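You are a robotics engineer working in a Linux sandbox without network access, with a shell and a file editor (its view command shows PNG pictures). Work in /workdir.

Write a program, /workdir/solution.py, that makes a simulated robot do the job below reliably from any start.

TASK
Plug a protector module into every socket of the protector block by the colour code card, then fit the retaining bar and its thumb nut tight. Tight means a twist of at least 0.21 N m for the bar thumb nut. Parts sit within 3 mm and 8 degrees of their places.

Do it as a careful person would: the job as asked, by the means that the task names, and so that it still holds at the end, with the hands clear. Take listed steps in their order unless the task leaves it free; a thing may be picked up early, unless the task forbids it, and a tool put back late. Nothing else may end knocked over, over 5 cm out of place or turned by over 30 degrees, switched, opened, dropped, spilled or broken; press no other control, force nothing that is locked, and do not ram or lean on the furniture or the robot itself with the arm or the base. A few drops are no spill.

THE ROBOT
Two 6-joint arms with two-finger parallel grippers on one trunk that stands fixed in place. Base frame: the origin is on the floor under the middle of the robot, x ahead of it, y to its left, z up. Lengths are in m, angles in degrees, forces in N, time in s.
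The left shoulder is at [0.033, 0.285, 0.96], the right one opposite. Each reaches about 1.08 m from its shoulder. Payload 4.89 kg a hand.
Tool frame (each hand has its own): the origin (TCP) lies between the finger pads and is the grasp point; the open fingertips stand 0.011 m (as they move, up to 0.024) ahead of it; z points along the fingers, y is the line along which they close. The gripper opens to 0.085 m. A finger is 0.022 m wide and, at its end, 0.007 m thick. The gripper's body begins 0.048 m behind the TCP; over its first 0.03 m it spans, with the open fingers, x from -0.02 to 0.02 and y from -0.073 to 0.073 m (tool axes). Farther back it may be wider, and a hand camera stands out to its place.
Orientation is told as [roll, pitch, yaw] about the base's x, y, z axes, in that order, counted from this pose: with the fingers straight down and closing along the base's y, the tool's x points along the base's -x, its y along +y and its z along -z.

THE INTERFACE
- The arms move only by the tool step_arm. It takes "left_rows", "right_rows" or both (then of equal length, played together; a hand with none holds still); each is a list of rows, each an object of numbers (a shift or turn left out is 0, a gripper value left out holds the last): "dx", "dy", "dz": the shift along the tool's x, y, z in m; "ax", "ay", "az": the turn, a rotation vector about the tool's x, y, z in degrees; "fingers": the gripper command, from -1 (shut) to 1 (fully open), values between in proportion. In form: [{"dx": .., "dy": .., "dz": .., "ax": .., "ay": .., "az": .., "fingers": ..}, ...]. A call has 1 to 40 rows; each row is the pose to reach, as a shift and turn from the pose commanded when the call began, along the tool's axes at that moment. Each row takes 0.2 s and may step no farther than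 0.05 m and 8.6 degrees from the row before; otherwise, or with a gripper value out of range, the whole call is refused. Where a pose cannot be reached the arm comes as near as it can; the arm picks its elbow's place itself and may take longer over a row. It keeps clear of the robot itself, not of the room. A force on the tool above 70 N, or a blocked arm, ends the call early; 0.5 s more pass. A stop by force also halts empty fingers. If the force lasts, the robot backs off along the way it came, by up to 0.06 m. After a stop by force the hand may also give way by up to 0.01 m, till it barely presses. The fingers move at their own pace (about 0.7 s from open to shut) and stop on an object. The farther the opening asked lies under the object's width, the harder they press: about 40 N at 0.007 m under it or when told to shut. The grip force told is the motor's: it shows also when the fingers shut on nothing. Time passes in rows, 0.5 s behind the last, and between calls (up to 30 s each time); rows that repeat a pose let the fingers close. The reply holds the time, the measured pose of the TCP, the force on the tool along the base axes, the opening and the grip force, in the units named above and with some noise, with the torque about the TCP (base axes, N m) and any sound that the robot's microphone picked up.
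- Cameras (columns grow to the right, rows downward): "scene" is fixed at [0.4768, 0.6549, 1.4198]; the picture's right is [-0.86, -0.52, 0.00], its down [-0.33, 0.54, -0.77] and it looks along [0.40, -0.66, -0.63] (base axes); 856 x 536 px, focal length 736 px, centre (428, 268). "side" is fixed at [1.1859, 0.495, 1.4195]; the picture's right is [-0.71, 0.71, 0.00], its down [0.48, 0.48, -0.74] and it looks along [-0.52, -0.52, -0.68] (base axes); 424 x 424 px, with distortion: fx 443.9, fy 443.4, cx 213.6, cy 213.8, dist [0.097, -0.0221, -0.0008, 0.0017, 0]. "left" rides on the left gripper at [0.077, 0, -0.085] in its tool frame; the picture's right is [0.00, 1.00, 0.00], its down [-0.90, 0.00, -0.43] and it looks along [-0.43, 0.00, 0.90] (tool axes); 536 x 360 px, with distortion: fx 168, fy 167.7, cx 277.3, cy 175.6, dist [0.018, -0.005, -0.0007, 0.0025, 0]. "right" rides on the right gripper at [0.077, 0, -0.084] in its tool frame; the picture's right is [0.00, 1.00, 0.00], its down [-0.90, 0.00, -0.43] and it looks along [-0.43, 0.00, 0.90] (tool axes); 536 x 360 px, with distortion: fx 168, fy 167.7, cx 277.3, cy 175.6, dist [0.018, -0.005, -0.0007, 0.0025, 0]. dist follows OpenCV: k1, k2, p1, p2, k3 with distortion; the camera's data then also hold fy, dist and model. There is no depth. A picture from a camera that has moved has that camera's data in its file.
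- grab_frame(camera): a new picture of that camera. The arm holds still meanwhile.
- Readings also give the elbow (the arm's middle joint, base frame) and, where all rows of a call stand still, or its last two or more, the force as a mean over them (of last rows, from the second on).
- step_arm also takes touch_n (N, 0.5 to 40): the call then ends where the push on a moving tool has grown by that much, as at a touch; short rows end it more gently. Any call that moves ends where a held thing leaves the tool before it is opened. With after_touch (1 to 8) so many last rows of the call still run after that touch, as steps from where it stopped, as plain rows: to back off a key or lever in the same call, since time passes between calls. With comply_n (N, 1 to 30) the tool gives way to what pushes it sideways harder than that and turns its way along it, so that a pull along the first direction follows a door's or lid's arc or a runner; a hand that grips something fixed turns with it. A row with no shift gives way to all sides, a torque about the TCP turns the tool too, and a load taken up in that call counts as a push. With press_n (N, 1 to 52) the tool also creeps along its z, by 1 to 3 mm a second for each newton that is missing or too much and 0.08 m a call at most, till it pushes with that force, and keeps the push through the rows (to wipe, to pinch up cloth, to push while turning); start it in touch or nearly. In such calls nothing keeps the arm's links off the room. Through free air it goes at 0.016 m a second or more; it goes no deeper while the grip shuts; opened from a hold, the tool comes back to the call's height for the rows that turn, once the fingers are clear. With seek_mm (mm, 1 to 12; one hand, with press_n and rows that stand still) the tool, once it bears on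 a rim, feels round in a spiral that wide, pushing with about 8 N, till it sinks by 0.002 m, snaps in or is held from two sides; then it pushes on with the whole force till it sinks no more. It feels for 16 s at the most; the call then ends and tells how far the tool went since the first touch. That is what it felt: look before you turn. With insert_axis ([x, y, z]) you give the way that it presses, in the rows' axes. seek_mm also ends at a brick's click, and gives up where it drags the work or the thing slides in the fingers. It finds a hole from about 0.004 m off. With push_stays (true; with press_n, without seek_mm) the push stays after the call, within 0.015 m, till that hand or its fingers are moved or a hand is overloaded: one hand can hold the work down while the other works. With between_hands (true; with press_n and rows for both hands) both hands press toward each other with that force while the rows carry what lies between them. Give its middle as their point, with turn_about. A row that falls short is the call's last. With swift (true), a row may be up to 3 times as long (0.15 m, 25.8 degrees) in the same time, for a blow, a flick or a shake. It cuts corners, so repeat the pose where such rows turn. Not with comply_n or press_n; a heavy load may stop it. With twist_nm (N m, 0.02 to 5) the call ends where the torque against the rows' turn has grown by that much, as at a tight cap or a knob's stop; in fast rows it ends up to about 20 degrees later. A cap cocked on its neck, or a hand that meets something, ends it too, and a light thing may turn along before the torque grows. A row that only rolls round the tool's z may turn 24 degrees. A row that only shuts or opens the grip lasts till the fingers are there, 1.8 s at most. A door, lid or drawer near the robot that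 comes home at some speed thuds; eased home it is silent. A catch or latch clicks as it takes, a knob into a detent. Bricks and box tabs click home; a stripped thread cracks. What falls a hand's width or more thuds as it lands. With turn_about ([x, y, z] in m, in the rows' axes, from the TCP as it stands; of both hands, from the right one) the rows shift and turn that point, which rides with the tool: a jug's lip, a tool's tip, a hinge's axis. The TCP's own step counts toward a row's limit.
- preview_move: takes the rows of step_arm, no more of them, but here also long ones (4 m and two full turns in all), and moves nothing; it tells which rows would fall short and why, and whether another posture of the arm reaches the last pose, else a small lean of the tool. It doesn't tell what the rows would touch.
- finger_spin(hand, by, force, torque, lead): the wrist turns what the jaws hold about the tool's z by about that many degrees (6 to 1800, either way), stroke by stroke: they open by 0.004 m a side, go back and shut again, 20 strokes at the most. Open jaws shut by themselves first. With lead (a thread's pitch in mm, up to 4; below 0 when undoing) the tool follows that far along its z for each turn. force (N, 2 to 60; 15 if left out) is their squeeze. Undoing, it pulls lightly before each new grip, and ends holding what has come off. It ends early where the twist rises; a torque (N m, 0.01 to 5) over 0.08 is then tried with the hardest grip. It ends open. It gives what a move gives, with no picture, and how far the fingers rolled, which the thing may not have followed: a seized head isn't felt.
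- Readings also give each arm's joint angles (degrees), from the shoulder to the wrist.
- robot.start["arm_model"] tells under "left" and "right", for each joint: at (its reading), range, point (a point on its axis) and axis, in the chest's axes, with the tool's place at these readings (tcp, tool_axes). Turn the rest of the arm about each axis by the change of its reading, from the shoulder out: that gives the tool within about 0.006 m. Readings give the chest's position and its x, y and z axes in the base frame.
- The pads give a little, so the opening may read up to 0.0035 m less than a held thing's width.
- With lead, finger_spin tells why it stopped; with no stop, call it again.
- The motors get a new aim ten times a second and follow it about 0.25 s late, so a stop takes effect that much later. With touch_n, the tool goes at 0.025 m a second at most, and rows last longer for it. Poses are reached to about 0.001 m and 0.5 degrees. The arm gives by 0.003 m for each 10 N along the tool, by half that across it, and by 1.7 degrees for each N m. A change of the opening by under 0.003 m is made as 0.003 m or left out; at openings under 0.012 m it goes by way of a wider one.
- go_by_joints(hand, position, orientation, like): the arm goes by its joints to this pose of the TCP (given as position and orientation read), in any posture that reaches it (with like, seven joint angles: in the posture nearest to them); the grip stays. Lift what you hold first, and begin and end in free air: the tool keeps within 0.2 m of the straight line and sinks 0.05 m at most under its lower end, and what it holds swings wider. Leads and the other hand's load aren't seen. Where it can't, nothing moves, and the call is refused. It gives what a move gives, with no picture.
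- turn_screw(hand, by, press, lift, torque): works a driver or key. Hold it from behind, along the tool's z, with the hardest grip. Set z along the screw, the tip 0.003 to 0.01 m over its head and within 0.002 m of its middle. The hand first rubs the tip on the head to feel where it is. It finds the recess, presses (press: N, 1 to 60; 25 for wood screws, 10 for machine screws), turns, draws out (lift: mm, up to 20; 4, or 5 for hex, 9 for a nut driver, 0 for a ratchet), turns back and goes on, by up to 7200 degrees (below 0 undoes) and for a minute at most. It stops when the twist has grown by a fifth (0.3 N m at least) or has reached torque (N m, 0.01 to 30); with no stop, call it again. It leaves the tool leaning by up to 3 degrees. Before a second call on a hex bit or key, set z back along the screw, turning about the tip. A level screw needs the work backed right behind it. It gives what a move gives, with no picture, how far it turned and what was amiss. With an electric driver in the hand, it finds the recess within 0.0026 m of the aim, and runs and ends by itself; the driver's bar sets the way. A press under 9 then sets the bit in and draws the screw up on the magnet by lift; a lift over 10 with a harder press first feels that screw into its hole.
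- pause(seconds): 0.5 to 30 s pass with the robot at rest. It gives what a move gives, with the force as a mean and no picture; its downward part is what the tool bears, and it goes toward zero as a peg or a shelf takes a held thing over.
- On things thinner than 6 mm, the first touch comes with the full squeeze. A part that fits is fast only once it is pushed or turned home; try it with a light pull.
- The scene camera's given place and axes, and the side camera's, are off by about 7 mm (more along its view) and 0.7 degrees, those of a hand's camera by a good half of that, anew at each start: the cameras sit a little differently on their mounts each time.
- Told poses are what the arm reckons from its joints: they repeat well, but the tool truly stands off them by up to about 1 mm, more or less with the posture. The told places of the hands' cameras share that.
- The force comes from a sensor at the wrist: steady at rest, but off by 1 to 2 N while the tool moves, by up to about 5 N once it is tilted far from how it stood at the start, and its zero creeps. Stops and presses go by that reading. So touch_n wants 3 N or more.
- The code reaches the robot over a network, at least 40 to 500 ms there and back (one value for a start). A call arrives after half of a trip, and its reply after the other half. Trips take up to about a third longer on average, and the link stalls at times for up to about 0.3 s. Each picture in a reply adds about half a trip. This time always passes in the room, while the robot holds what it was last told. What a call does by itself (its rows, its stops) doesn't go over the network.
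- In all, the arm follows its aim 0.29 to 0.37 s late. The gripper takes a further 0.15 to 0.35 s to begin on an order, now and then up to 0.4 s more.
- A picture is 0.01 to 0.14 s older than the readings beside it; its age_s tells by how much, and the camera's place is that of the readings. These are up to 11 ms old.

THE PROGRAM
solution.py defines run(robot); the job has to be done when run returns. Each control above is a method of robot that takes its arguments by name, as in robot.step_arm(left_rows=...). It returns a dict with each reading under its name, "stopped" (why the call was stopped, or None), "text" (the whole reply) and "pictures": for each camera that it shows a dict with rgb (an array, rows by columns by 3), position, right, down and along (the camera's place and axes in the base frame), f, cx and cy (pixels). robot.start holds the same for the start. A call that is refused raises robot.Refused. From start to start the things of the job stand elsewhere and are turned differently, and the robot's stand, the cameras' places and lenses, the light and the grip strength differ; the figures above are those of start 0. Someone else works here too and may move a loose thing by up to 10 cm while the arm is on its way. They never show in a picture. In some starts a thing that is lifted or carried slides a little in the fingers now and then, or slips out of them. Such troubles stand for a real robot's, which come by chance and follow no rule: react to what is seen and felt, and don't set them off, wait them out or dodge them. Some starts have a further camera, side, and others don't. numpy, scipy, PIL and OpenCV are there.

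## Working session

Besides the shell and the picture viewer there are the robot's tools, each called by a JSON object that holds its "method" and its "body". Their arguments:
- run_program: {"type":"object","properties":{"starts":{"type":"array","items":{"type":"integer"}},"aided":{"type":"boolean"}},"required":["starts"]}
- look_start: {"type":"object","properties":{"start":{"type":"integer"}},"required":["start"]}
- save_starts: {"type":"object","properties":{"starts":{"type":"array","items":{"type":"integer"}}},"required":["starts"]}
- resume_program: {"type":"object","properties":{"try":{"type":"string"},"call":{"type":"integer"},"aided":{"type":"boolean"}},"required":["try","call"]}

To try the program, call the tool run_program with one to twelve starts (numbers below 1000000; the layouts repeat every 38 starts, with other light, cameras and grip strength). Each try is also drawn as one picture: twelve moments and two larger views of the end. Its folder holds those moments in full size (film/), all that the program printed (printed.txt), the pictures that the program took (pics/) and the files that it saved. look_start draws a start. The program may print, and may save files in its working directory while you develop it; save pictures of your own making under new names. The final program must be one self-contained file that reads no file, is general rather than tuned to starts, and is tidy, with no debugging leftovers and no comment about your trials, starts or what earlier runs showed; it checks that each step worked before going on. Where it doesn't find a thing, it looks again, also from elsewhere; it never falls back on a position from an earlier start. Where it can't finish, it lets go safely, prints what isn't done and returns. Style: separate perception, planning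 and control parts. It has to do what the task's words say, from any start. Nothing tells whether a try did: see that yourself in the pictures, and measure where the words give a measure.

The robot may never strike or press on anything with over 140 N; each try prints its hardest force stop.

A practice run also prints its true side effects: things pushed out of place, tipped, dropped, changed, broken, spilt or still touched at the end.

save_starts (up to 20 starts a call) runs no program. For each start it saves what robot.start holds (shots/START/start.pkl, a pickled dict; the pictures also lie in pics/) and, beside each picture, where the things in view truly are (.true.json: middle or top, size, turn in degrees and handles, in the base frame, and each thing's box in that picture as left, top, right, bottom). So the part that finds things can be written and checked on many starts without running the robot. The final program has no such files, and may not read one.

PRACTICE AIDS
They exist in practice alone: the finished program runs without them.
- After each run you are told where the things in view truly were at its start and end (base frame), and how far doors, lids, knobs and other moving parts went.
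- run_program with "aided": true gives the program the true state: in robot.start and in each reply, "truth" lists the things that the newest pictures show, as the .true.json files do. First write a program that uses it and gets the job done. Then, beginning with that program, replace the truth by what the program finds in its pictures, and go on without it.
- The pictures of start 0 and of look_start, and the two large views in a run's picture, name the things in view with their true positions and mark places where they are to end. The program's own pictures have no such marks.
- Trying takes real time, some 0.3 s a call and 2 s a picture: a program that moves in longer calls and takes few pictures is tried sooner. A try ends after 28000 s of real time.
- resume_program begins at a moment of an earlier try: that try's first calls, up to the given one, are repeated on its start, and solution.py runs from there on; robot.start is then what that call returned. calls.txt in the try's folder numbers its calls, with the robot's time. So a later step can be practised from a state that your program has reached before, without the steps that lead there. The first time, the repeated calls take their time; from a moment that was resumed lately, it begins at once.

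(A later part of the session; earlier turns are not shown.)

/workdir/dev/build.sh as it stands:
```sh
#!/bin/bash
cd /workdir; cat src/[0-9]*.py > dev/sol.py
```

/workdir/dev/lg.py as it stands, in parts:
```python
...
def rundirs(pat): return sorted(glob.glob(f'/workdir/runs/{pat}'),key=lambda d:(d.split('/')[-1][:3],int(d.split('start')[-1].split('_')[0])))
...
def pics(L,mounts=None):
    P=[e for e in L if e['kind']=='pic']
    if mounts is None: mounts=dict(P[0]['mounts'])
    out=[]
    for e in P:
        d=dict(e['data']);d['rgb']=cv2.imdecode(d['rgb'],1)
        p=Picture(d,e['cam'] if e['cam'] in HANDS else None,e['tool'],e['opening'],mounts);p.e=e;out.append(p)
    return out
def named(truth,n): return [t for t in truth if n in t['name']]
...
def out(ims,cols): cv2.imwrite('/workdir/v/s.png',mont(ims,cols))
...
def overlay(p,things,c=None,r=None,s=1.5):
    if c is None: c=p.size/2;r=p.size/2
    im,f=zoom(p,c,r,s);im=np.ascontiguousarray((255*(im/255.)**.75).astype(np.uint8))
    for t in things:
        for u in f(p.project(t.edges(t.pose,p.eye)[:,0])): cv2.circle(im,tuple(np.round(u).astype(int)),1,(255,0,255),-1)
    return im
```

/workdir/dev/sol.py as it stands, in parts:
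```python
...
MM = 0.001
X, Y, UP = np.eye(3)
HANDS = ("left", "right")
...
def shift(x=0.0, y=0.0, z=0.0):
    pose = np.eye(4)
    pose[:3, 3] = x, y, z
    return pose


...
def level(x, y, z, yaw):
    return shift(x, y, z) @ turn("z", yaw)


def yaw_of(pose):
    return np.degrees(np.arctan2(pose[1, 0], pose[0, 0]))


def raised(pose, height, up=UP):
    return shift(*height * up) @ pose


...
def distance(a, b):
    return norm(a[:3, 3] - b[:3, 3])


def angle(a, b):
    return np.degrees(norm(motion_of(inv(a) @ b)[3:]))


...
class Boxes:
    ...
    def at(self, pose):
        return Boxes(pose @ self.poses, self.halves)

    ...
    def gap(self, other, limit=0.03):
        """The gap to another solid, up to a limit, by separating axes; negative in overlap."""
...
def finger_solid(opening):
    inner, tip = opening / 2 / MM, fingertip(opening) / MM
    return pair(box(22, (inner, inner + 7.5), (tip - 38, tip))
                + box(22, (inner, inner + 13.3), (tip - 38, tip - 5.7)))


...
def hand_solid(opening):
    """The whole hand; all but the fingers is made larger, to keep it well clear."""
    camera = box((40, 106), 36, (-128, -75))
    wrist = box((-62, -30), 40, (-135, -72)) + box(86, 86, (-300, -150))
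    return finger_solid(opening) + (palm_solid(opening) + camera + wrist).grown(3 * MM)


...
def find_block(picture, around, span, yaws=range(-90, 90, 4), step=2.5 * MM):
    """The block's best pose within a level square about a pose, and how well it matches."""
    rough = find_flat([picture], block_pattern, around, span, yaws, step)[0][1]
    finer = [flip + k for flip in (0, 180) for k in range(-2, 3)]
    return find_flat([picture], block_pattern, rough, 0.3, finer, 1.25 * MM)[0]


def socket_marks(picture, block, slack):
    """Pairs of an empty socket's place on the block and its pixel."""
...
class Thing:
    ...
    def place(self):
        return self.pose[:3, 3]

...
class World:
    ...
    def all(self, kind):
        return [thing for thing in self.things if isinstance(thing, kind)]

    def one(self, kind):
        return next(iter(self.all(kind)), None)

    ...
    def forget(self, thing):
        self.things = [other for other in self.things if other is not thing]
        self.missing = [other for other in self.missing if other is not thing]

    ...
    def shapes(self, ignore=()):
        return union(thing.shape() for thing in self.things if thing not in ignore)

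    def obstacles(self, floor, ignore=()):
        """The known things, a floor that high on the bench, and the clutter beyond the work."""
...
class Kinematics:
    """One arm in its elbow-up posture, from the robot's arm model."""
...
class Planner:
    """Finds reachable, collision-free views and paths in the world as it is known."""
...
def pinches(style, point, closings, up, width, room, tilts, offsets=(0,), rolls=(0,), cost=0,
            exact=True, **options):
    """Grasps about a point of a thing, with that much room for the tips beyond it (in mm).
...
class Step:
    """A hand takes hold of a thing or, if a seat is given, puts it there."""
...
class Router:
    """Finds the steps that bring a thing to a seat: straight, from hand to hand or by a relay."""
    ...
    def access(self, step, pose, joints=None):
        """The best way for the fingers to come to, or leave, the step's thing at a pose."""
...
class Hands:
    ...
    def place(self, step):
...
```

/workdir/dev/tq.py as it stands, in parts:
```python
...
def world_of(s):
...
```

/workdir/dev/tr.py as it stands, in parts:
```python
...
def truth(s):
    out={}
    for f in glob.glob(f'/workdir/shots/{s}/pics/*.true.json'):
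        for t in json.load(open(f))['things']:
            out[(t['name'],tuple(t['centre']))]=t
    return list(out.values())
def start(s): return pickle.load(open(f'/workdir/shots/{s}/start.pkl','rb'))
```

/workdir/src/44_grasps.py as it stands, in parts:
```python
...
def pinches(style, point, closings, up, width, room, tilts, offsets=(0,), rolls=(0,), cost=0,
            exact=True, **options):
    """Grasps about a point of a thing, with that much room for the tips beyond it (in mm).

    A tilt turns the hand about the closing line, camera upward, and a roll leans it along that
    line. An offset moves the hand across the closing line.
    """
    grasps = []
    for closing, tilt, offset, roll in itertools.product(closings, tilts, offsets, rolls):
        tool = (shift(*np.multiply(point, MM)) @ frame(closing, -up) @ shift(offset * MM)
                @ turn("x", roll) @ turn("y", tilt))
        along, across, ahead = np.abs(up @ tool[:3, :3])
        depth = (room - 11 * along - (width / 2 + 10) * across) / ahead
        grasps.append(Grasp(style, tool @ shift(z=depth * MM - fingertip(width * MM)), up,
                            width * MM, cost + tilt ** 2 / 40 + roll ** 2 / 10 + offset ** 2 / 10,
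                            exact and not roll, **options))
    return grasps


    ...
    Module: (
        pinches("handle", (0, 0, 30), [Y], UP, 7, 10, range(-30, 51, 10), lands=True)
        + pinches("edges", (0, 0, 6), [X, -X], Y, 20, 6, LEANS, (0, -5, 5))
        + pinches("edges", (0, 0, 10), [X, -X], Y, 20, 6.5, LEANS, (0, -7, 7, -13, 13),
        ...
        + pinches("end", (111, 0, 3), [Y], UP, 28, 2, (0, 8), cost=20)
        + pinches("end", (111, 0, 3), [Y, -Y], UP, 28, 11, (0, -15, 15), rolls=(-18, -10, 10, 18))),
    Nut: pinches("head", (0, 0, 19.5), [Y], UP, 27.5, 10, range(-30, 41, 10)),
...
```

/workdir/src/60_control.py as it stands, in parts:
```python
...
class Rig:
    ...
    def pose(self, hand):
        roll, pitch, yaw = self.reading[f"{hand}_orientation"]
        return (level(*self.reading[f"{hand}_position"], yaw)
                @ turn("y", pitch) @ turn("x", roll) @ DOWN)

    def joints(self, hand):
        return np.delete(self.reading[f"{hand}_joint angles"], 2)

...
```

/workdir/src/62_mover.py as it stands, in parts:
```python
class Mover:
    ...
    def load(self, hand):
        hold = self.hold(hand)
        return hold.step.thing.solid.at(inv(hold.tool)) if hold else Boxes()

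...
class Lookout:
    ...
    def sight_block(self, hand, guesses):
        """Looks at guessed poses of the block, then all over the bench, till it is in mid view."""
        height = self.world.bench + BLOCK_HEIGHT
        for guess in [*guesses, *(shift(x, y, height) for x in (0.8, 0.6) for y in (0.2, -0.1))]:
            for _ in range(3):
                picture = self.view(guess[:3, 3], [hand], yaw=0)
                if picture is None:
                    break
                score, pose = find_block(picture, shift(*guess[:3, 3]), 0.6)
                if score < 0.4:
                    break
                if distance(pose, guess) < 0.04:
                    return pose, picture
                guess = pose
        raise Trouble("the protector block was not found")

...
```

View /workdir/v/s.png

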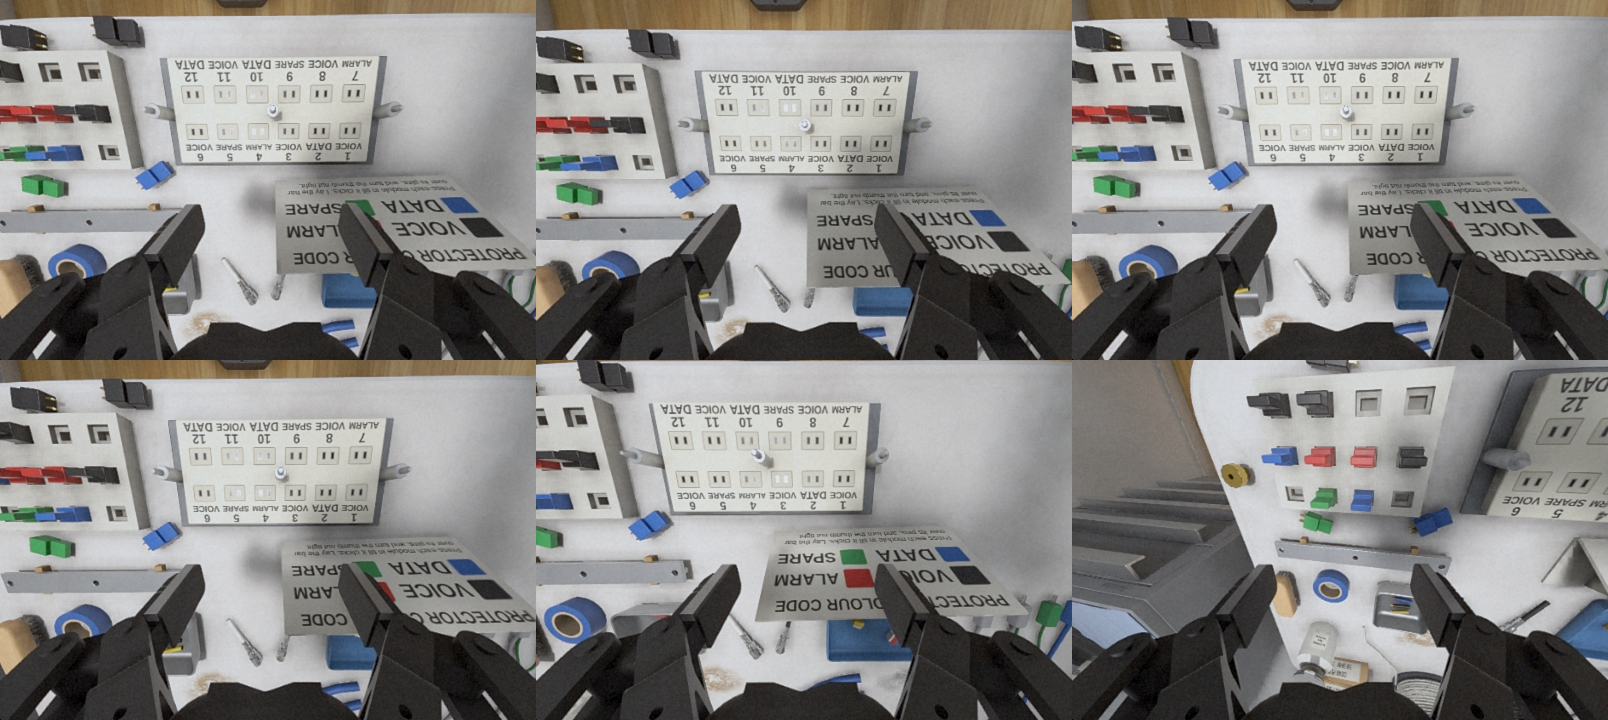

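```bash
cd /workdir/runs; sed -n 56,80p 011_start12/out.txt | cut -c1-170; echo; sed -n 52,70p 011_start21/out.txt | cut -c1-170; echo;  sed -n 28,46p 011_start36/out.txt | cut -c1-170
```

```text
   #101 t223 confirm protector block 0.82/398 moved [-0.5  0.3  0.   0.   0.  -0.1] err(-0.2 -0.2 0.1 -0.1° tilt 0)
   #101 t223 held blue module 0.74/27 moved [-0.1  0.   1.  -0.  -0.4 -0. ] err(-0.2 -0.8 1.3 -0.2° tilt 0)
   #103 t230 sunk blue module -0.2 snap err(-0.2 -0.1 -0.6 0.3° tilt 1)
 #105 t234 route red module [ 0.85 -0.18  0.75] R:handle-30>S7
   #107 t237 confirm module holder 0.85/488 moved [0.1 0.1 0.  0.  0.  0. ] err(-0.5 -0.7 0.1 0.4° tilt 0)
   #107 t237 confirm red module 0.71/48 moved [-0.1  0.2  0.   0.   0.   0.6] err(-0.1 -0.9 0.6 1.0° tilt 0)
   #110 t243 closed in red module -1.0
   #111 t245 took red module -0.2 err(-0.1 -0.9 -0.4 -0.0° tilt 0)
   #114 t250 confirm protector block 0.88/222 moved [ 0.   0.1  0.   0.   0.  -0. ] err(-0.1 -0.3 0.1 -0.1° tilt 0)
   #114 t250 held red module 0.74/33 moved [ 0.8  0.   0.1  0.  -0.6 -0. ] err(0.1 -0.5 -0.4 0.1° tilt 0)
   #116 t256 sunk red module 8.5  err(-0.1 -0.8 -0.8 -0.8° tilt 1)
   #117 do>deliver>perform>place>play stopped in row 3 (right hand): it sank and bears again, or is held from two sides; the commanded pose is now the measured one {}
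   #118 t272 sunk red module 2.9  err(0.6 -2.0 -1.1 -0.5° tilt 7)
Trying again: the red module did not go in.
 #118 t272 route red module [0.81 0.19 0.77]>S4
   #120 t274 confirm protector block 0.70/478 moved [0.1 0.2 0.  0.  0.  0.1] err(0.1 -0.3 0.1 -0.0° tilt 0)
   #120 t274 held red module 0.59/31 moved [ 1.8 -0.   1.7  0.  -1.2 -0. ] err(-0.2 -1.3 0.9 -0.2° tilt 5)
   #123 t282 sunk red module 8.2  err(-0.4 -2.6 -1.2 -0.7° tilt 4)
   #125 t302 sunk red module 2.0  err(0.8 -5.2 -4.2 -0.6° tilt 18)
 #127 t305 route red module [ 0.85 -0.14  0.75] R:handle-30>S7
   #129 t308 confirm module holder 0.83/457 moved [-0.3  0.2  0.   0.   0.   0.2] err(-0.3 -0.4 0.1 -0.4° tilt 0)
   #129 t308 confirm red module 0.74/48 moved [ 0.3 -0.   0.   0.   0.   0. ] err(-0.7 -0.4 0.6 -0.4° tilt 0)
   #132 t314 closed in red module -0.4
   #133 t316 took red module -0.2 err(-0.7 -0.4 -0.4 -0.4° tilt 0)
   #136 t320 confirm protector block 0.82/249 moved [-0.  -0.4  0.   0.   0.  -0.1] err(-0.3 -0.3 0.1 -0.1° tilt 0)

 #106 t240 route blue module [ 0.88 -0.06  0.76] L:handle-30>S12
   #108 t243 confirm module holder 0.82/404 moved [-0.2  0.2  0.   0.   0.   0.1] err(-1.0 -0.7 0.7 0.2° tilt 0)
   #108 t243 confirm blue module 0.78/50 moved [0.2 0.1 0.  0.  0.  1.3] err(-1.1 -0.8 1.2 1.4° tilt 0)
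   #111 t250 closed in blue module -0.4
   #112 t251 took blue module 0.2 err(-1.1 0.2 0.2 0.4° tilt 0)
   #115 t259 confirm protector block 0.89/253 moved [-0.2 -1.   0.   0.   0.  -0.1] err(0.3 -0.9 0.7 -0.5° tilt 0)
   #115 t259 held blue module 0.73/34 moved [-0.8  0.   1.1 -0.   0.   0. ] err(0.3 -2.4 2.5 -0.4° tilt 0)
   #118 t267 sunk blue module 9.6  err(-0.2 -2.0 0.9 -0.3° tilt 1)
   #119 do>deliver>perform>place>play stopped in row 3 (left hand): it sank and bears again, or is held from two sides; the commanded pose is now the measured one {}
   #120 t283 sunk blue module 3.9  err(0.8 -3.3 0.6 0.2° tilt 6)
Trying again: the blue module did not go in.
 #120 t283 route blue module [0.89 0.4  0.77]>S10
   #122 t290 confirm protector block 0.79/412 moved [-0.1  0.5  0.   0.   0.  -0.2] err(-0.3 -1.0 0.7 -0.6° tilt 0)
   #122 t290 held blue module 0.72/32 moved [ 1.3  0.   1.1 -0.  -0.8  0. ] err(-0.6 -0.6 0.5 -0.3° tilt 3)
   #125 t298 sunk blue module 8.3  err(-0.0 0.6 -0.4 0.2° tilt 3)
   #126 do>deliver>perform>place>play stopped in row 3 (left hand): it sank and bears again, or is held from two sides; the commanded pose is now the measured one {}
   #127 t316 sunk blue module 0.0 snap err(0.1 1.1 -0.0 -0.2° tilt 4)
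 #129 t319 route red module [ 0.88 -0.02  0.76] L:handle-20>S4
   #131 t323 confirm module holder 0.83/476 moved [-0.2 -0.2  0.   0.   0.  -0. ] err(-0.9 -0.9 0.7 0.1° tilt 0)

 #52 t122 route black module [ 0.84 -0.22  0.75] R:handle-20>S6
   #54 t125 confirm module holder 0.84/531 moved [0.2 0.2 0.  0.  0.  0.3] err(-0.0 -0.5 0.2 0.2° tilt 0)
   #54 t125 confirm black module 0.75/46 moved [ 0.2  0.2  0.   0.   0.  -0. ] err(0.3 -1.1 0.7 0.1° tilt 0)
   #57 t132 closed in black module -0.8
   #58 t134 took black module 0.3 err(-0.7 -1.1 -0.3 0.1° tilt 1)
   #61 t138 confirm protector block 0.74/233 moved [ 0.1  0.7  0.   0.   0.  -0.6] err(0.3 -0.3 0.2 -0.6° tilt 0)
   #61 t138 held black module 0.78/30 moved [ 2.8 -0.  -0.2  0.  -1.9 -0. ] err(-0.1 0.7 0.1 0.2° tilt 2)
   #63 t144 sunk black module 8.7  err(0.3 -1.4 -0.6 0.2° tilt 1)
   #64 do>deliver>perform>place>play stopped in row 3 (right hand): it sank and bears again, or is held from two sides; the commanded pose is now the measured one {}
   #65 t161 sunk black module 3.4  err(0.6 -2.9 -0.7 -0.4° tilt 8)
Trying again: the black module did not go in.
 #65 t161 route black module [ 0.9  -0.04  0.77]>S6
   #67 t163 confirm protector block 0.76/222 moved [ 0.7 -0.4  0.   0.   0.   0.2] err(-0.1 -1.0 0.2 -0.4° tilt 0)
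   #67 t163 held black module 0.80/27 moved [ 5.3  0.   0.7  0.  -4.8 -0. ] err(-0.0 1.2 -0.4 0.5° tilt 6)
   #70 t171 sunk black module 8.0  err(-0.1 -2.8 -1.3 -0.4° tilt 7)
   #72 t191 sunk black module 1.0  err(0.6 -6.6 -4.2 0.0° tilt 21)
 #74 t195 route green module [ 0.93 -0.22  0.75] R:handle-30>S5
   #76 t198 confirm module holder 0.84/525 moved [-0.3  0.4  0.   0.   0.   0.4] err(-0.6 -0.3 0.2 0.6° tilt 0)
   #76 t198 confirm green module 0.74/47 moved [-0.2 -0.2  0.   0.   0.  -0. ] err(-0.6 -0.0 0.7 0.6° tilt 0)
```

```bash
cd /workdir/runs; for s in 1 2 5 6 12 19 21 27 30 36; do echo -n "$s: "; grep sunk 011_start$s/out.txt | grep module | awk '{printf "%s%s ", $6, ($7=="snap"?"s":"")}'; echo; done
```

```text
1: 0.5s 0.6s 0.3s 0.3s 0.5s -0.4s 3.2 0.6s -0.9s -1.1s 0.1 -1.1s 0.3 -1.0s 0.2 -1.0s 
2: -1.0s -0.8s -0.0s -0.7s -0.2s -0.7s -0.5s -0.8s -0.6s -0.7s -1.1 -0.6s -1.0 
5: -0.9s -0.8s -0.9s 0.6s -1.0s -0.1s -0.9s 0.1s 0.2s -0.5s -0.0s 0.0 -0.0s 
6: -0.3s -0.0s -0.2s -0.2s -0.3s -0.3s 0.1s -0.6 -0.2s 5.8 0.5 -0.5s -0.4s 0.1 -0.3s -0.6 -0.3s 
12: -0.4s -0.2s -0.4s -0.7s -0.2s -0.2s 8.5 2.9 8.2 2.0 -0.6s -0.5s -0.5s -0.4s -0.5 -0.1s 
19: -0.2s -0.2s -0.3s 0.0s 0.3s -0.3s 1.2s -0.1s -0.1s -0.4s -1.0 -0.5s 11.7 2.3s 
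21: 0.2s -0.2s -0.3s 0.1s -0.3s 9.6 3.9 8.3 0.0s -0.0s 0.5s 0.2s 5.2 -0.9 2.1s -0.6 0.0s -1.8 -0.1s 
27: -0.5s -0.4s -0.0s -0.1s -0.4s -0.4s 0.4s -0.3s -0.2 0.1s 0.1 -0.0s -0.3 -0.1s 0.1 -0.0s 
30: -0.6s -0.2s -0.3s -0.2s 8.6 2.3 0.2s -0.3s -0.4 0.0s -0.1 -0.1 -0.4s -0.4 -0.2s 0.0 -0.4s 0.8 -0.2s 
36: -0.1s 0.1s 8.7 3.4 8.0 1.0 -0.1s 0.2s -0.1s -0.0s -0.1 
```

```bash
cd /workdir/runs; for s in 6 19 21 30; do grep -E "bar" 011_start$s/out.txt | grep -E "route|closed|took|confirm" | cut -c1-150 | head -8; echo; done; cd ../dev; cat tr.py tq.py; cat > t.py <<'E'
from tq import *
E
```

```text
 #287 t693 route retaining bar [ 1.01 -0.05  0.75] R:end+14r18>shelf L:end>block
   #290 t701 confirm retaining bar 0.78/100 moved [-0.2  0.2  0.   0.   0.  -0.1] err(-0.2 0.8 0.1 0.0° tilt 0)
   #293 t709 closed in retaining bar -0.2
   #294 t710 took retaining bar 0.8 err(-0.2 0.8 0.1 0.0° tilt 0)

 #255 t561 route retaining bar [ 1.01 -0.    0.75] R:end+14r18>shelf L:end-12>block
   #258 t569 confirm retaining bar 0.75/96 moved [ 0.2  0.9  0.   0.   0.  -0.1] err(0.2 0.1 0.2 -0.2° tilt 0)
   #261 t575 closed in retaining bar -0.0
   #262 t577 took retaining bar -0.9 err(-0.8 0.1 0.2 -0.2° tilt 1)

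 #284 t681 route retaining bar [ 1.01 -0.03  0.75] R:end+14r18>shelf L:end>block
   #287 t690 confirm retaining bar 0.80/98 moved [1. 0. 0. 0. 0. 0.] err(0.4 0.3 0.7 0.4° tilt 0)
   #290 t696 closed in retaining bar 0.2
   #291 t698 took retaining bar -0.8 err(-0.6 0.3 0.7 -0.6° tilt 1)
 #300 t708 route retaining bar [ 1.01 -0.03  0.75] L:end+14r-18>shelf L:end>block
   #303 t720 confirm retaining bar 0.79/100 moved [-1.2  0.7  0.  -0.   0.  -0. ] err(-0.6 -0.9 0.7 0.1° tilt 0)
   #306 t726 closed in retaining bar 0.9
   #307 t728 took retaining bar 0.4 err(-0.6 -0.9 0.7 0.1° tilt 0)

 #316 t726 route retaining bar [ 1.01 -0.1   0.75] R:end+14r18>shelf L:end>block
   #319 t734 confirm retaining bar 0.82/98 moved [ 0.5 -0.   0.   0.   0.  -0.1] err(0.1 -1.0 0.1 -0.6° tilt 0)
   #322 t740 closed in retaining bar -0.1
   #323 t742 took retaining bar -12.0 err(0.1 -1.0 -3.9 -3.6° tilt 3)
 #332 t752 route retaining bar [ 1.01 -0.1   0.75] L:end-14r18>shelf L:end>block
   #335 t764 confirm retaining bar 0.81/138 moved [2.2 0.5 0.  0.  0.  0. ] err(-0.3 0.5 0.1 0.0° tilt 0)
 #335 t764 route retaining bar [ 1.01 -0.1   0.75] R:endr18>shelf L:end>block
   #338 t774 confirm retaining bar 0.79/90 moved [-1.8 -0.2  0.   0.   0.  -0.1] err(0.2 -1.2 0.1 -0.1° tilt 0)

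import json,glob,pickle,numpy as np
def truth(s):
    out={}
    for f in glob.glob(f'/workdir/shots/{s}/pics/*.true.json'):
        for t in json.load(open(f))['things']:
            out[(t['name'],tuple(t['centre']))]=t
    return list(out.values())
def start(s): return pickle.load(open(f'/workdir/shots/{s}/start.pkl','rb'))
from lg import *
from tr import *
def world_of(s):
    T=truth(s);w=World();g=lambda n:next((t for t in T if n in t['name']),None)
    b=g('protector block');B=level(*b['centre'][:2],.764,b['yaw']);w.put(Block(B),B)
    c=g('card');C=level(*c['centre'][:2],.74,c['yaw']) if c else level(b['centre'][0]+.123,b['centre'][1]+.04,.74,-90);w.put(Card(C),C)
    ms=[t for t in T if 'protector module' in t['name']];ups=[t for t in ms if t['tilt']<9];U=np.array([t['centre'][:2] for t in ups]);h=g('holder')
    if h: H=level(*h['centre'][:2],.76,h['yaw'])
    else:
        C=[level(*U[0],.76,ups[0]['yaw'])@shift(-p[0,3],-p[1,3]) for p in POCKETS]
        H=min(C,key=lambda H:round(norm((H@POCKETS)[:,None,:2,3]-U,axis=2).min(0).sum(),2)*10+abs(H[0,3]-B[0,3])+abs(H[1,3]-B[1,3]+.255))
    hold=Holder(H);w.put(hold,H)
    b=g('retaining bar');P=level(*b['centre'][:2],.75,b['yaw']);w.put(Bar(P),P);w.put(Rest(P),P)
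    n=g('nut');P=shift(*n['centre'][:2],.74);w.put(Nut(P),P)
    cols=list(np.random.default_rng(s).permutation(WANT))
    for t in ms:
        if t['tilt']<9: P=level(*t['centre'][:2],.754,t['yaw']);w.put(Module(P,cols.pop()),P,hold)
        else:
            lie=ON_EDGE if t['centre'][2]>.7495 else ON_FACE;P=turn('z',t['yaw']+180)@lie;P=shift(*(np.array(t['centre'])-apply(P,(0,0,.0145)))[:2],.74)@P;w.put(Module(P,cols.pop()),P)
    return w
WANT=[dict(V='black',D='blue',A='red',S='green')[c] for c in 'VDVASVAVSDVD']
def desc(st):
    t=st.grasp.tool;til=np.degrees(np.arcsin(st.grasp.up@t[:3,0]));rol=np.degrees(np.arcsin(st.grasp.up@t[:3,1]))
    if st.seat: return '>'+('S' if st.seat.support is Block else 'P' if st.seat.depth else 'shelf')
    return ' %s:%s%s%s'%(st.hand[0].upper(),st.grasp.style[:3],'%+.0f'%til if abs(til)>1 else '','r%.0f'%rol if abs(rol)>1 else '')
if __name__=='__main__':
  for s in eval(sys.argv[1]):
    w=world_of(s);R=Router(Planner(start(s),w,{}));t0=time.time();o=[]
    for want in ({k:f'{c} module' for k,c in zip(SOCKET_SEATS,WANT)},{BAR_SEAT:Bar.name},{NUT_SEAT:Nut.name}):
        while want:
            r=R.route({k:[t for t in w.things if t.name==n and not isinstance(t.support,Block)] for k,n in want.items()})
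            if r is None: o.append('NO ROUTE %s'%[(t.name,t.place.round(2)) for t in w.things if t.name in want.values() and not isinstance(t.support,Block)]);break
            e=max(R.effort(b,a) for a,b in zip([None]+r,r))
            d=''.join(map(desc,r))+('[%.0f]'%e if e>25 else '')
            if 'shelf' in d or e>25:o.append(d)
            w.put(r[-1].thing,r[-1].seat.pose(w),w.one(Block));del want[r[-1].seat]
    print(s,'%.0fs'%(time.time()-t0),' |'.join(o),flush=True)
```

```bash
cd /workdir/dev; cat > t.py <<'E'
from tq import *
for s in range(38):
    w=world_of(s);P=Planner(start(s),w,{});b=w.one(Bar);o=[]
    if s==0: a=P.arms['right'];print(a.base,a.upper,a.fore,a.aside,a.ahead,a.length,a.limits.tolist())
    for tilt in (0,15,30,45,60):
        best=None
        for roll in range(0,30):
            for g in pinches("end",(111,0,3),[Y,-Y],UP,28,12,[tilt,-tilt],rolls=[roll,-roll]):
                for h in HANDS:
                    T=b.pose@b.symmetries@g.tool
                    j=P.arms[h].joints(np.array([T,raised(T,.03)]))
                    if np.isfinite(j).all((0,2)).any(): best=best or '%s%d'%(h[0],roll)
            if best:break
        o.append(best)
    if any(x[1:]!='0' for x in o[:3]): print(s,b.place.round(3)[:2],round(yaw_of(b.pose)),o,'block',w.one(Block).place.round(2)[:2],'holder',w.one(Holder).place.round(2)[:2])
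E
python3 t.py
```

```text
[ 0.06 -0.42  0.96] 0.425050500278414 0.3919205565297895 0.13398499999999997 0.10009659999999994 0.24200758 [[-170.0, 170.0], [-95.0, 112.0], [2.0, 164.0], [-66.0, 273.0], [15.0, 165.0], [-175.0, 175.0]]
2 [ 0.96 -0.06] -89 ['r4', 'r0', 'r0', 'l0', 'l0'] block [0.83 0.2 ] holder [ 0.83 -0.05]
6 [ 1.01 -0.05] -86 ['r18', 'r15', 'l13', 'l10', 'l12'] block [0.86 0.21] holder [ 0.88 -0.05]
11 [ 1.01 -0.18] -86 ['r11', 'r10', 'r12', 'r15', 'r21'] block [0.87 0.18] holder [ 0.89 -0.14]
13 [ 0.96 -0.13] -91 ['r1', 'r0', 'r0', 'r0', 'r0'] block [0.83 0.16] holder [ 0.83 -0.1 ]
16 [ 0.95 -0.07] -89 ['r2', 'r0', 'r0', 'l0', 'l0'] block [0.83 0.2 ] holder [ 0.83 -0.05]
17 [ 1.01 -0.16] -91 ['r9', 'r7', 'r6', 'r7', 'r12'] block [0.88 0.1 ] holder [ 0.88 -0.15]
19 [ 1. -0.] -86 ['l18', 'l12', 'l7', 'l4', 'l4'] block [0.88 0.26] holder [0.88 0.01]
20 [ 0.96 -0.04] -92 ['r5', 'r1', 'r0', 'r0', 'r0'] block [0.83 0.2 ] holder [ 0.83 -0.05]
21 [ 1.01 -0.03] -94 ['r15', 'r10', 'r6', 'r3', 'r3'] block [0.87 0.32] holder [ 0.88 -0.  ]
24 [ 1.01 -0.17] -89 ['r11', 'r10', 'r10', 'r13', 'r21'] block [0.88 0.1 ] holder [ 0.89 -0.14]
26 [ 1.01 -0.  ] -90 ['r19', 'r14', 'l12', 'l11', 'r14'] block [0.88 0.26] holder [ 0.88 -0.  ]
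27 [ 1.02 -0.17] -90 ['r12', 'r10', 'r10', 'r12', 'r20'] block [0.88 0.1 ] holder [ 0.9  -0.17]
30 [ 1.01 -0.1 ] -88 ['r15', 'r13', 'r12', 'r14', 'r21'] block [0.86 0.16] holder [ 0.88 -0.1 ]
31 [ 1.01 -0.12] -91 ['r11', 'r8', 'r6', 'r7', 'r10'] block [0.88 0.16] holder [ 0.88 -0.1 ]
32 [ 0.96 -0.01] -84 ['l7', 'l0', 'l0', 'l0', 'l0'] block [0.83 0.26] holder [0.84 0.01]
33 [ 1.01 -0.17] -92 ['r9', 'r7', 'r6', 'r7', 'r11'] block [0.88 0.1 ] holder [ 0.88 -0.15]
34 [ 1.01 -0.17] -85 ['r12', 'r12', 'r13', 'r18', 'r25'] block [0.88 0.1 ] holder [ 0.88 -0.17]
35 [ 0.98 -0.09] -88 ['r8', 'r6', 'r4', 'r5', 'l7'] block [0.88 0.2 ] holder [ 0.88 -0.05]
36 [ 1.01 -0.22] -93 ['r8', 'r6', 'r6', 'r7', 'r13'] block [0.88 0.06] holder [ 0.88 -0.2 ]
37 [ 1.01 -0.12] -95 ['r11', 'r7', 'r4', 'r2', 'r2'] block [0.88 0.16] holder [ 0.9  -0.08]
```

```bash
cd /workdir; python3 - <<'E'
import re
def sub(f,a,b):
    s=open(f).read();assert s.count(a)==1,(f,a,s.count(a));open(f,'w').write(s.replace(a,b))
f='src/44_grasps.py'
sub(f,'''        pinches("handle", (0, 0, 30), [Y], UP, 7, 10, range(-30, 51, 10), lands=True)
''','''        pinches("handle", (0, 0, 30), [Y], UP, 7, 10, [0], lands=True)
        + pinches("handle", (0, 0, 30), [Y], UP, 7, 10, range(10, 51, 10), [5], lands=True)
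        + pinches("handle", (0, 0, 30), [Y], UP, 7, 10, (-10, -20, -30), [-5], cost=8, lands=True)
''')
sub(f,'''[Y, -Y], UP, 28, 11, (0, -15, 15), rolls=(-18, -10, 10, 18))),''','''[Y], UP, 28, 12, range(-15, 46, 15),
                  rolls=(-16, -13, -10, -7, -4, 4, 7, 10, 13, 16))),''')
sub(f,'roll ** 2 / 10','roll ** 2 / 4')
f='src/62_mover.py'
sub(f,'''                score, pose = find_block(picture, shift(*guess[:3, 3]), 0.6)
                if score < 0.4:
''','''                _, pose = find_block(picture, shift(*guess[:3, 3]), 0.6)
                if len(socket_marks(picture, pose, 3 * MM)) < 3:
''')
E
cat > dev/ed.py <<'E'
def sub(f,a,b):
    import glob
    f=glob.glob(f'/workdir/src/{f}*.py')[0] if f[0].isdigit() else f
    s=open(f).read();assert s.count(a)==1,(f,a,s.count(a));open(f,'w').write(s.replace(a,b))
def cut(f,a,b,new):
    "replace from a up to (not including) b"
    import glob
    f=glob.glob(f'/workdir/src/{f}*.py')[0] if f[0].isdigit() else f
    s=open(f).read();assert s.count(a)==1,(f,a,s.count(a));i=s.index(a);j=s.index(b,i+1) if b else len(s);open(f,'w').write(s[:i]+new+s[j:])
E
cd dev; ./build.sh; python3 tq.py '[6,11,19,21,26,30,34,35]'; cat > t.py <<'E'
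from lg import *
for d in rundirs('011*'):
    L=load(d);P=pics(L);st=L[0]['start'];T=named(P[0].e['truth'],'protector block');B=level(*T[0]['centre'][:2],.764,T[0]['yaw'])
    o=[]
    for p in P[:8]:
        s,q=find_block(p,shift(*B[:3,3]),.6);o.append('%.2f/%d%s'%(s,len(socket_marks(p,q,3*MM)),'' if distance(q,B)<.012 and angle(q,B)<4 else '!'))
    print(d[-7:],*o)
L=load('011_start3');P=pics(L,[e for e in L if e['kind']=='pic'][-1]['mounts'])
out([overlay(p,[],s=.75) for p in P[:8]],4)
E
python3 t.py
```

```text
6 8s  L:tab-20>shelf R:edg L:han>S | R:sho-20>shelf R:edg L:han+10>S | R:end+14r16>shelf L:end>S[32]
11 7s  R:endr13>shelf L:end+12>S
19 6s  L:han+40>S[30] | R:edg L:han>S[40] | R:sho-20>shelf R:edg L:han>S | R:end-20>shelf R:edg L:han+10>S |NO ROUTE [('retaining bar', array([ 1.  , -0.  ,  0.75]))] | L:hea-30>S[26]
21 8s  R:sho>shelf R:edg L:han>S | R:sho-20>shelf R:edg L:han+10>S[30] | R:end+15r13>shelf L:end>S
26 12s  L:han+40>S[44] | L:end-10>shelf R:edg L:han>S | L:tab-20>shelf R:edg L:han+10>S | L:end+30>shelf R:edg L:han+10>S | R:end+14r16>shelf L:end>S
30 13s  R:tab-10>shelf R:edg L:han>S | R:sho>shelf R:edg L:han>S | R:sho>shelf R:edg L:han+10>S | R:edg-19r14>shelf R:edg L:han+10>S | R:end+14r16>shelf L:end>S
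34 7s  R:sho>shelf R:edg L:han+10>S | R:endr16>shelf L:end+12>S
35 14s  R:tab>shelf R:edg L:han+10>S | R:sho>shelf R:edg L:han>S | R:sho>shelf R:edg L:han+10>S | R:end+15r10>shelf L:end>S
_start0 0.37/4 0.38/4 0.38/4 0.37/4 0.38/4 0.22/1! 0.26/4 0.24/0!
_start1 1.05/12 0.76/10 0.95/12 0.79/11 0.48/10 0.42/10 0.62/12 0.42/9
_start2 1.01/10 0.77/11 0.95/12 0.77/11 0.76/11 0.64/11 0.72/12 0.80/12
_start3 0.57/10 0.55/11 0.62/11 0.55/10 0.83/11 0.83/11 0.89/11 0.74/12
_start5 0.87/11 0.70/9 0.98/12 0.80/10 0.99/12 0.78/11 0.99/12 0.79/10
_start6 0.99/12 0.79/9 0.74/11 0.76/11 0.87/11 0.81/11 0.76/11 0.85/11
start12 1.00/12 0.76/10 1.02/12 0.79/11 0.97/11 0.88/10 0.89/12 0.86/12
start19 0.87/12 0.70/10 0.71/12 0.70/11 0.93/11 0.71/10 0.93/11 0.85/12
start21 0.95/10 0.77/11 0.58/12 0.72/11 0.80/11 0.50/10 0.60/11 0.83/11
start27 0.86/12 0.68/11 0.91/12 0.63/11 0.86/11 0.50/11 0.65/12 0.63/10
start30 0.75/10 0.59/10 0.87/11 0.65/11 0.84/11 0.63/11 0.74/11 0.75/12
start36 1.04/11 0.82/11 1.05/12 0.86/11 0.89/11 0.82/11 1.02/12 0.82/12
```

View /workdir/v/s.png

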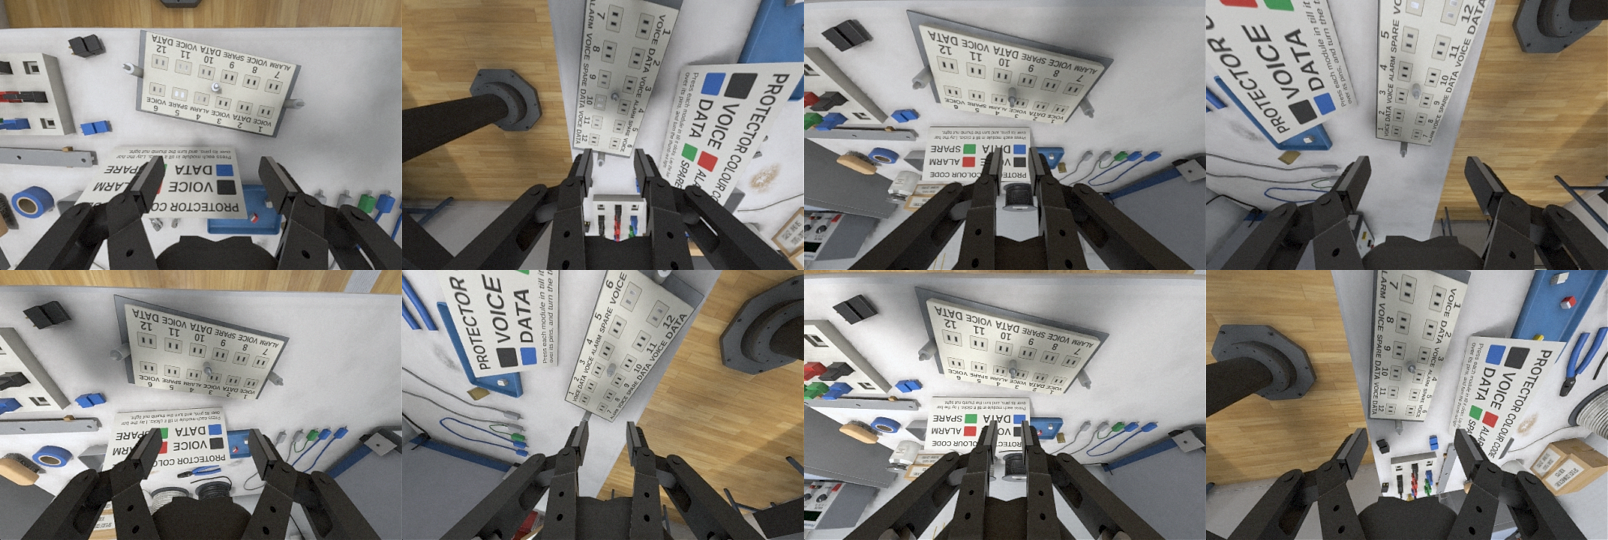

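```bash
cd /workdir/dev; cat > t.py <<'E'
from tq import *
for s in (6,11,17,19,21,24,26,27,30,31,33,34,35,36,37):
    w=world_of(s);P=Planner(start(s),w,{});b=w.one(Bar);o=[]
    for m in w.all(Module): w.forget(m)
    R=Router(P)
    for res in (10,4):
      Kinematics.RESERVE[2]=res
      for h in HANDS:
        o.append('|'+h[0])
        for tilt in (0,15,30,45):
            o.append(next((roll for roll in range(0,25) for g in pinches("end",(111,0,3),[Y],UP,28,12,[tilt],rolls=[roll,-roll]) if R.access(Step(b,h,g),b.pose).pose is not None),'-'))
    print(s,*o)
E
python3 t.py
```

```text
6 |l - 18 - - |r 19 16 - - |l - 17 - - |r 18 15 - -
11 |l - - - 24 |r 12 11 - - |l - - - 23 |r 11 10 - -
17 |l - - - - |r 10 8 - - |l - - - - |r 9 7 - -
19 |l 18 12 12 - |r 21 17 - - |l 18 12 12 - |r 20 17 - -
21 |l 24 20 18 20 |r 16 10 - - |l 23 19 17 18 |r 15 10 - -
24 |l - - - - |r 12 11 - - |l - - - - |r 11 10 - -
26 |l 20 16 20 - |r 20 15 - - |l 19 15 20 - |r 19 14 - -
27 |l - - - - |r 13 11 - - |l - - - - |r 12 10 - -
30 |l - - - - |r 16 14 13 - |l - - - - |r 15 13 12 -
31 |l - - 24 - |r 12 9 - - |l - - 22 - |r 11 8 - -
33 |l - - - - |r 10 8 - - |l - - - - |r 10 7 - -
34 |l - - 24 - |r 13 13 14 - |l - - 23 - |r 12 12 13 -
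35 |l - 16 11 7 |r 9 7 - - |l - 15 10 6 |r 8 6 - -
36 |l - - - - |r 9 7 - - |l - - - - |r 8 7 - -
37 |l - - - - |r 12 7 - - |l - - - - |r 11 7 - -
```

```bash
cd /workdir/dev; cat > t.py <<'E'
from tq import *
for s in (6,17,26):
    w=world_of(s);P=Planner(start(s),w,{});b=w.one(Bar)
    for m in w.all(Module): w.forget(m)
    R=Router(P)
    for h in HANDS:
      for cl in (Y,-Y):
        for tilt in (-45,-30,30,45):
          for k,S in enumerate(b.symmetries):
            for roll in sorted(range(-16,17),key=abs):
                g,=pinches("end",(111,0,3),[cl],UP,28,12,[tilt],rolls=[roll]);T=b.pose@S@g.tool
                j=P.arms[h].joints(raised(T,.07))
                if np.isfinite(j).all():
                    print(s,h,cl[1],tilt,T[:3,3].round(2),roll,j.round(),'up %.2f'%-T[2,2],'gap %.1f'%(hand_solid(.034).at(T).gap(w.obstacles(0,[b]))*1e3),'fing %.1f'%(finger_solid(.034).at(T).gap(w.obstacles(0,[b]))*1e3),'things %.1f'%(hand_solid(.034).at(T).gap(w.shapes([b]))*1e3));break
E
python3 t.py
```

```text
6 left 1.0 30 [1.   0.07 0.77] 13 [  6.  80.  14. 112.  63. 101.] up 0.84 gap -10.9 fing 1.3 things -10.9
6 left 1.0 45 [1.   0.07 0.77] 10 [  3.  82.  15. 113.  47.  99.] up 0.70 gap -37.3 fing 1.3 things -37.3
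6 left -1.0 -45 [1.   0.07 0.77] -10 [  3.  82.  15. 113.  47. -81.] up 0.70 gap -48.3 fing 1.3 things -48.3
6 left -1.0 -30 [1.   0.07 0.77] -13 [  6.  80.  14. 112.  63. -79.] up 0.84 gap -21.7 fing 1.3 things -21.7
6 right 1.0 30 [ 1.02 -0.18  0.77] -15 [ -1.  80.  12. 104.  59.  84.] up 0.84 gap -1.0 fing 1.3 things 15.5
6 right -1.0 -30 [ 1.02 -0.18  0.77] 15 [ -1.  80.  12. 104.  59. -96.] up 0.84 gap -35.3 fing 1.3 things 15.5
17 right 1.0 -45 [ 1.   -0.07  0.77] 15 [  3.  82.  15. 115.  46. -85.] up 0.68 gap -6.5 fing 1.2 things -6.5
17 right 1.0 30 [ 1.   -0.28  0.77] -7 [-7. 77. 15. 95. 59. 83.] up 0.86 gap -1.0 fing 1.4 things 13.6
17 right 1.0 45 [ 1.   -0.29  0.77] -7 [-11.  80.  13.  90.  45.  76.] up 0.70 gap -27.9 fing 1.3 things 16.2
17 right -1.0 -45 [ 1.   -0.29  0.77] 7 [ -11.   80.   13.   90.   45. -104.] up 0.70 gap -54.1 fing 1.3 things 16.2
17 right -1.0 -30 [ 1.   -0.28  0.77] 7 [ -7.  77.  15.  95.  59. -97.] up 0.86 gap -38.5 fing 1.4 things 13.6
17 right -1.0 45 [ 1.   -0.07  0.77] -15 [  3.  82.  15. 115.  46.  95.] up 0.68 gap -0.8 fing 1.2 things -0.8
26 left 1.0 30 [1.   0.12 0.77] 13 [  3.  78.  16. 109.  61.  93.] up 0.84 gap -9.3 fing 1.3 things -9.3
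26 left 1.0 45 [1.   0.12 0.77] 11 [ -1.  82.  13. 105.  45.  89.] up 0.69 gap -28.1 fing 1.3 things -28.1
26 left -1.0 -45 [1.   0.12 0.77] -11 [ -1.  82.  13. 105.  45. -91.] up 0.69 gap -43.8 fing 1.3 things -43.8
26 left -1.0 -30 [1.   0.12 0.77] -13 [  3.  78.  16. 109.  61. -87.] up 0.84 gap -16.5 fing 1.3 things -16.5
26 right 1.0 30 [ 1.   -0.12  0.77] -12 [  3.  79.  13. 106.  61.  93.] up 0.85 gap -4.2 fing 1.3 things 14.8
26 right 1.0 45 [ 1.   -0.13  0.77] -11 [ -1.  81.  14. 105.  45.  89.] up 0.69 gap -30.2 fing 1.3 things 17.7
26 right -1.0 -45 [ 1.   -0.13  0.77] 11 [ -1.  81.  14. 105.  45. -91.] up 0.69 gap -56.4 fing 1.3 things 17.7
26 right -1.0 -30 [ 1.   -0.12  0.77] 12 [  3.  79.  13. 106.  61. -87.] up 0.85 gap -40.5 fing 1.3 things 14.8
```

```bash
cd /workdir/dev; cat > t.py <<'E'
from tq import *
D={}
for s in range(38):
    w=world_of(s);lo,hi=w.seen.min(0),w.seen.max(0)
    for t in truth(s):
        if 'size' not in t or 'centre' not in t: continue
        c=np.array(t['centre']);top=c[2]+t['size'][2]/2-.74
        if top>.04 and 'card' not in t['name'] and 'protector module' not in t['name']:
            r=max(t['size'][:2])/2
            D.setdefault(t['name'],[]).append((round(top*1e3),round((c[0]-r-hi[0])*1e3),round((c[1]-r-hi[1])*1e3),round((lo[1]-c[1]-r)*1e3)))
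for k,v in D.items():
    v=np.array(v);print(k,len(v),'top',v[:,0].max(),'closest',sorted(v[:,1:].tolist(),key=max)[:3])
E
python3 t.py
```

```text
protector block 38 top 60 closest [[-285, -275, -532], [-285, -275, -541], [-285, -275, -536]]
```

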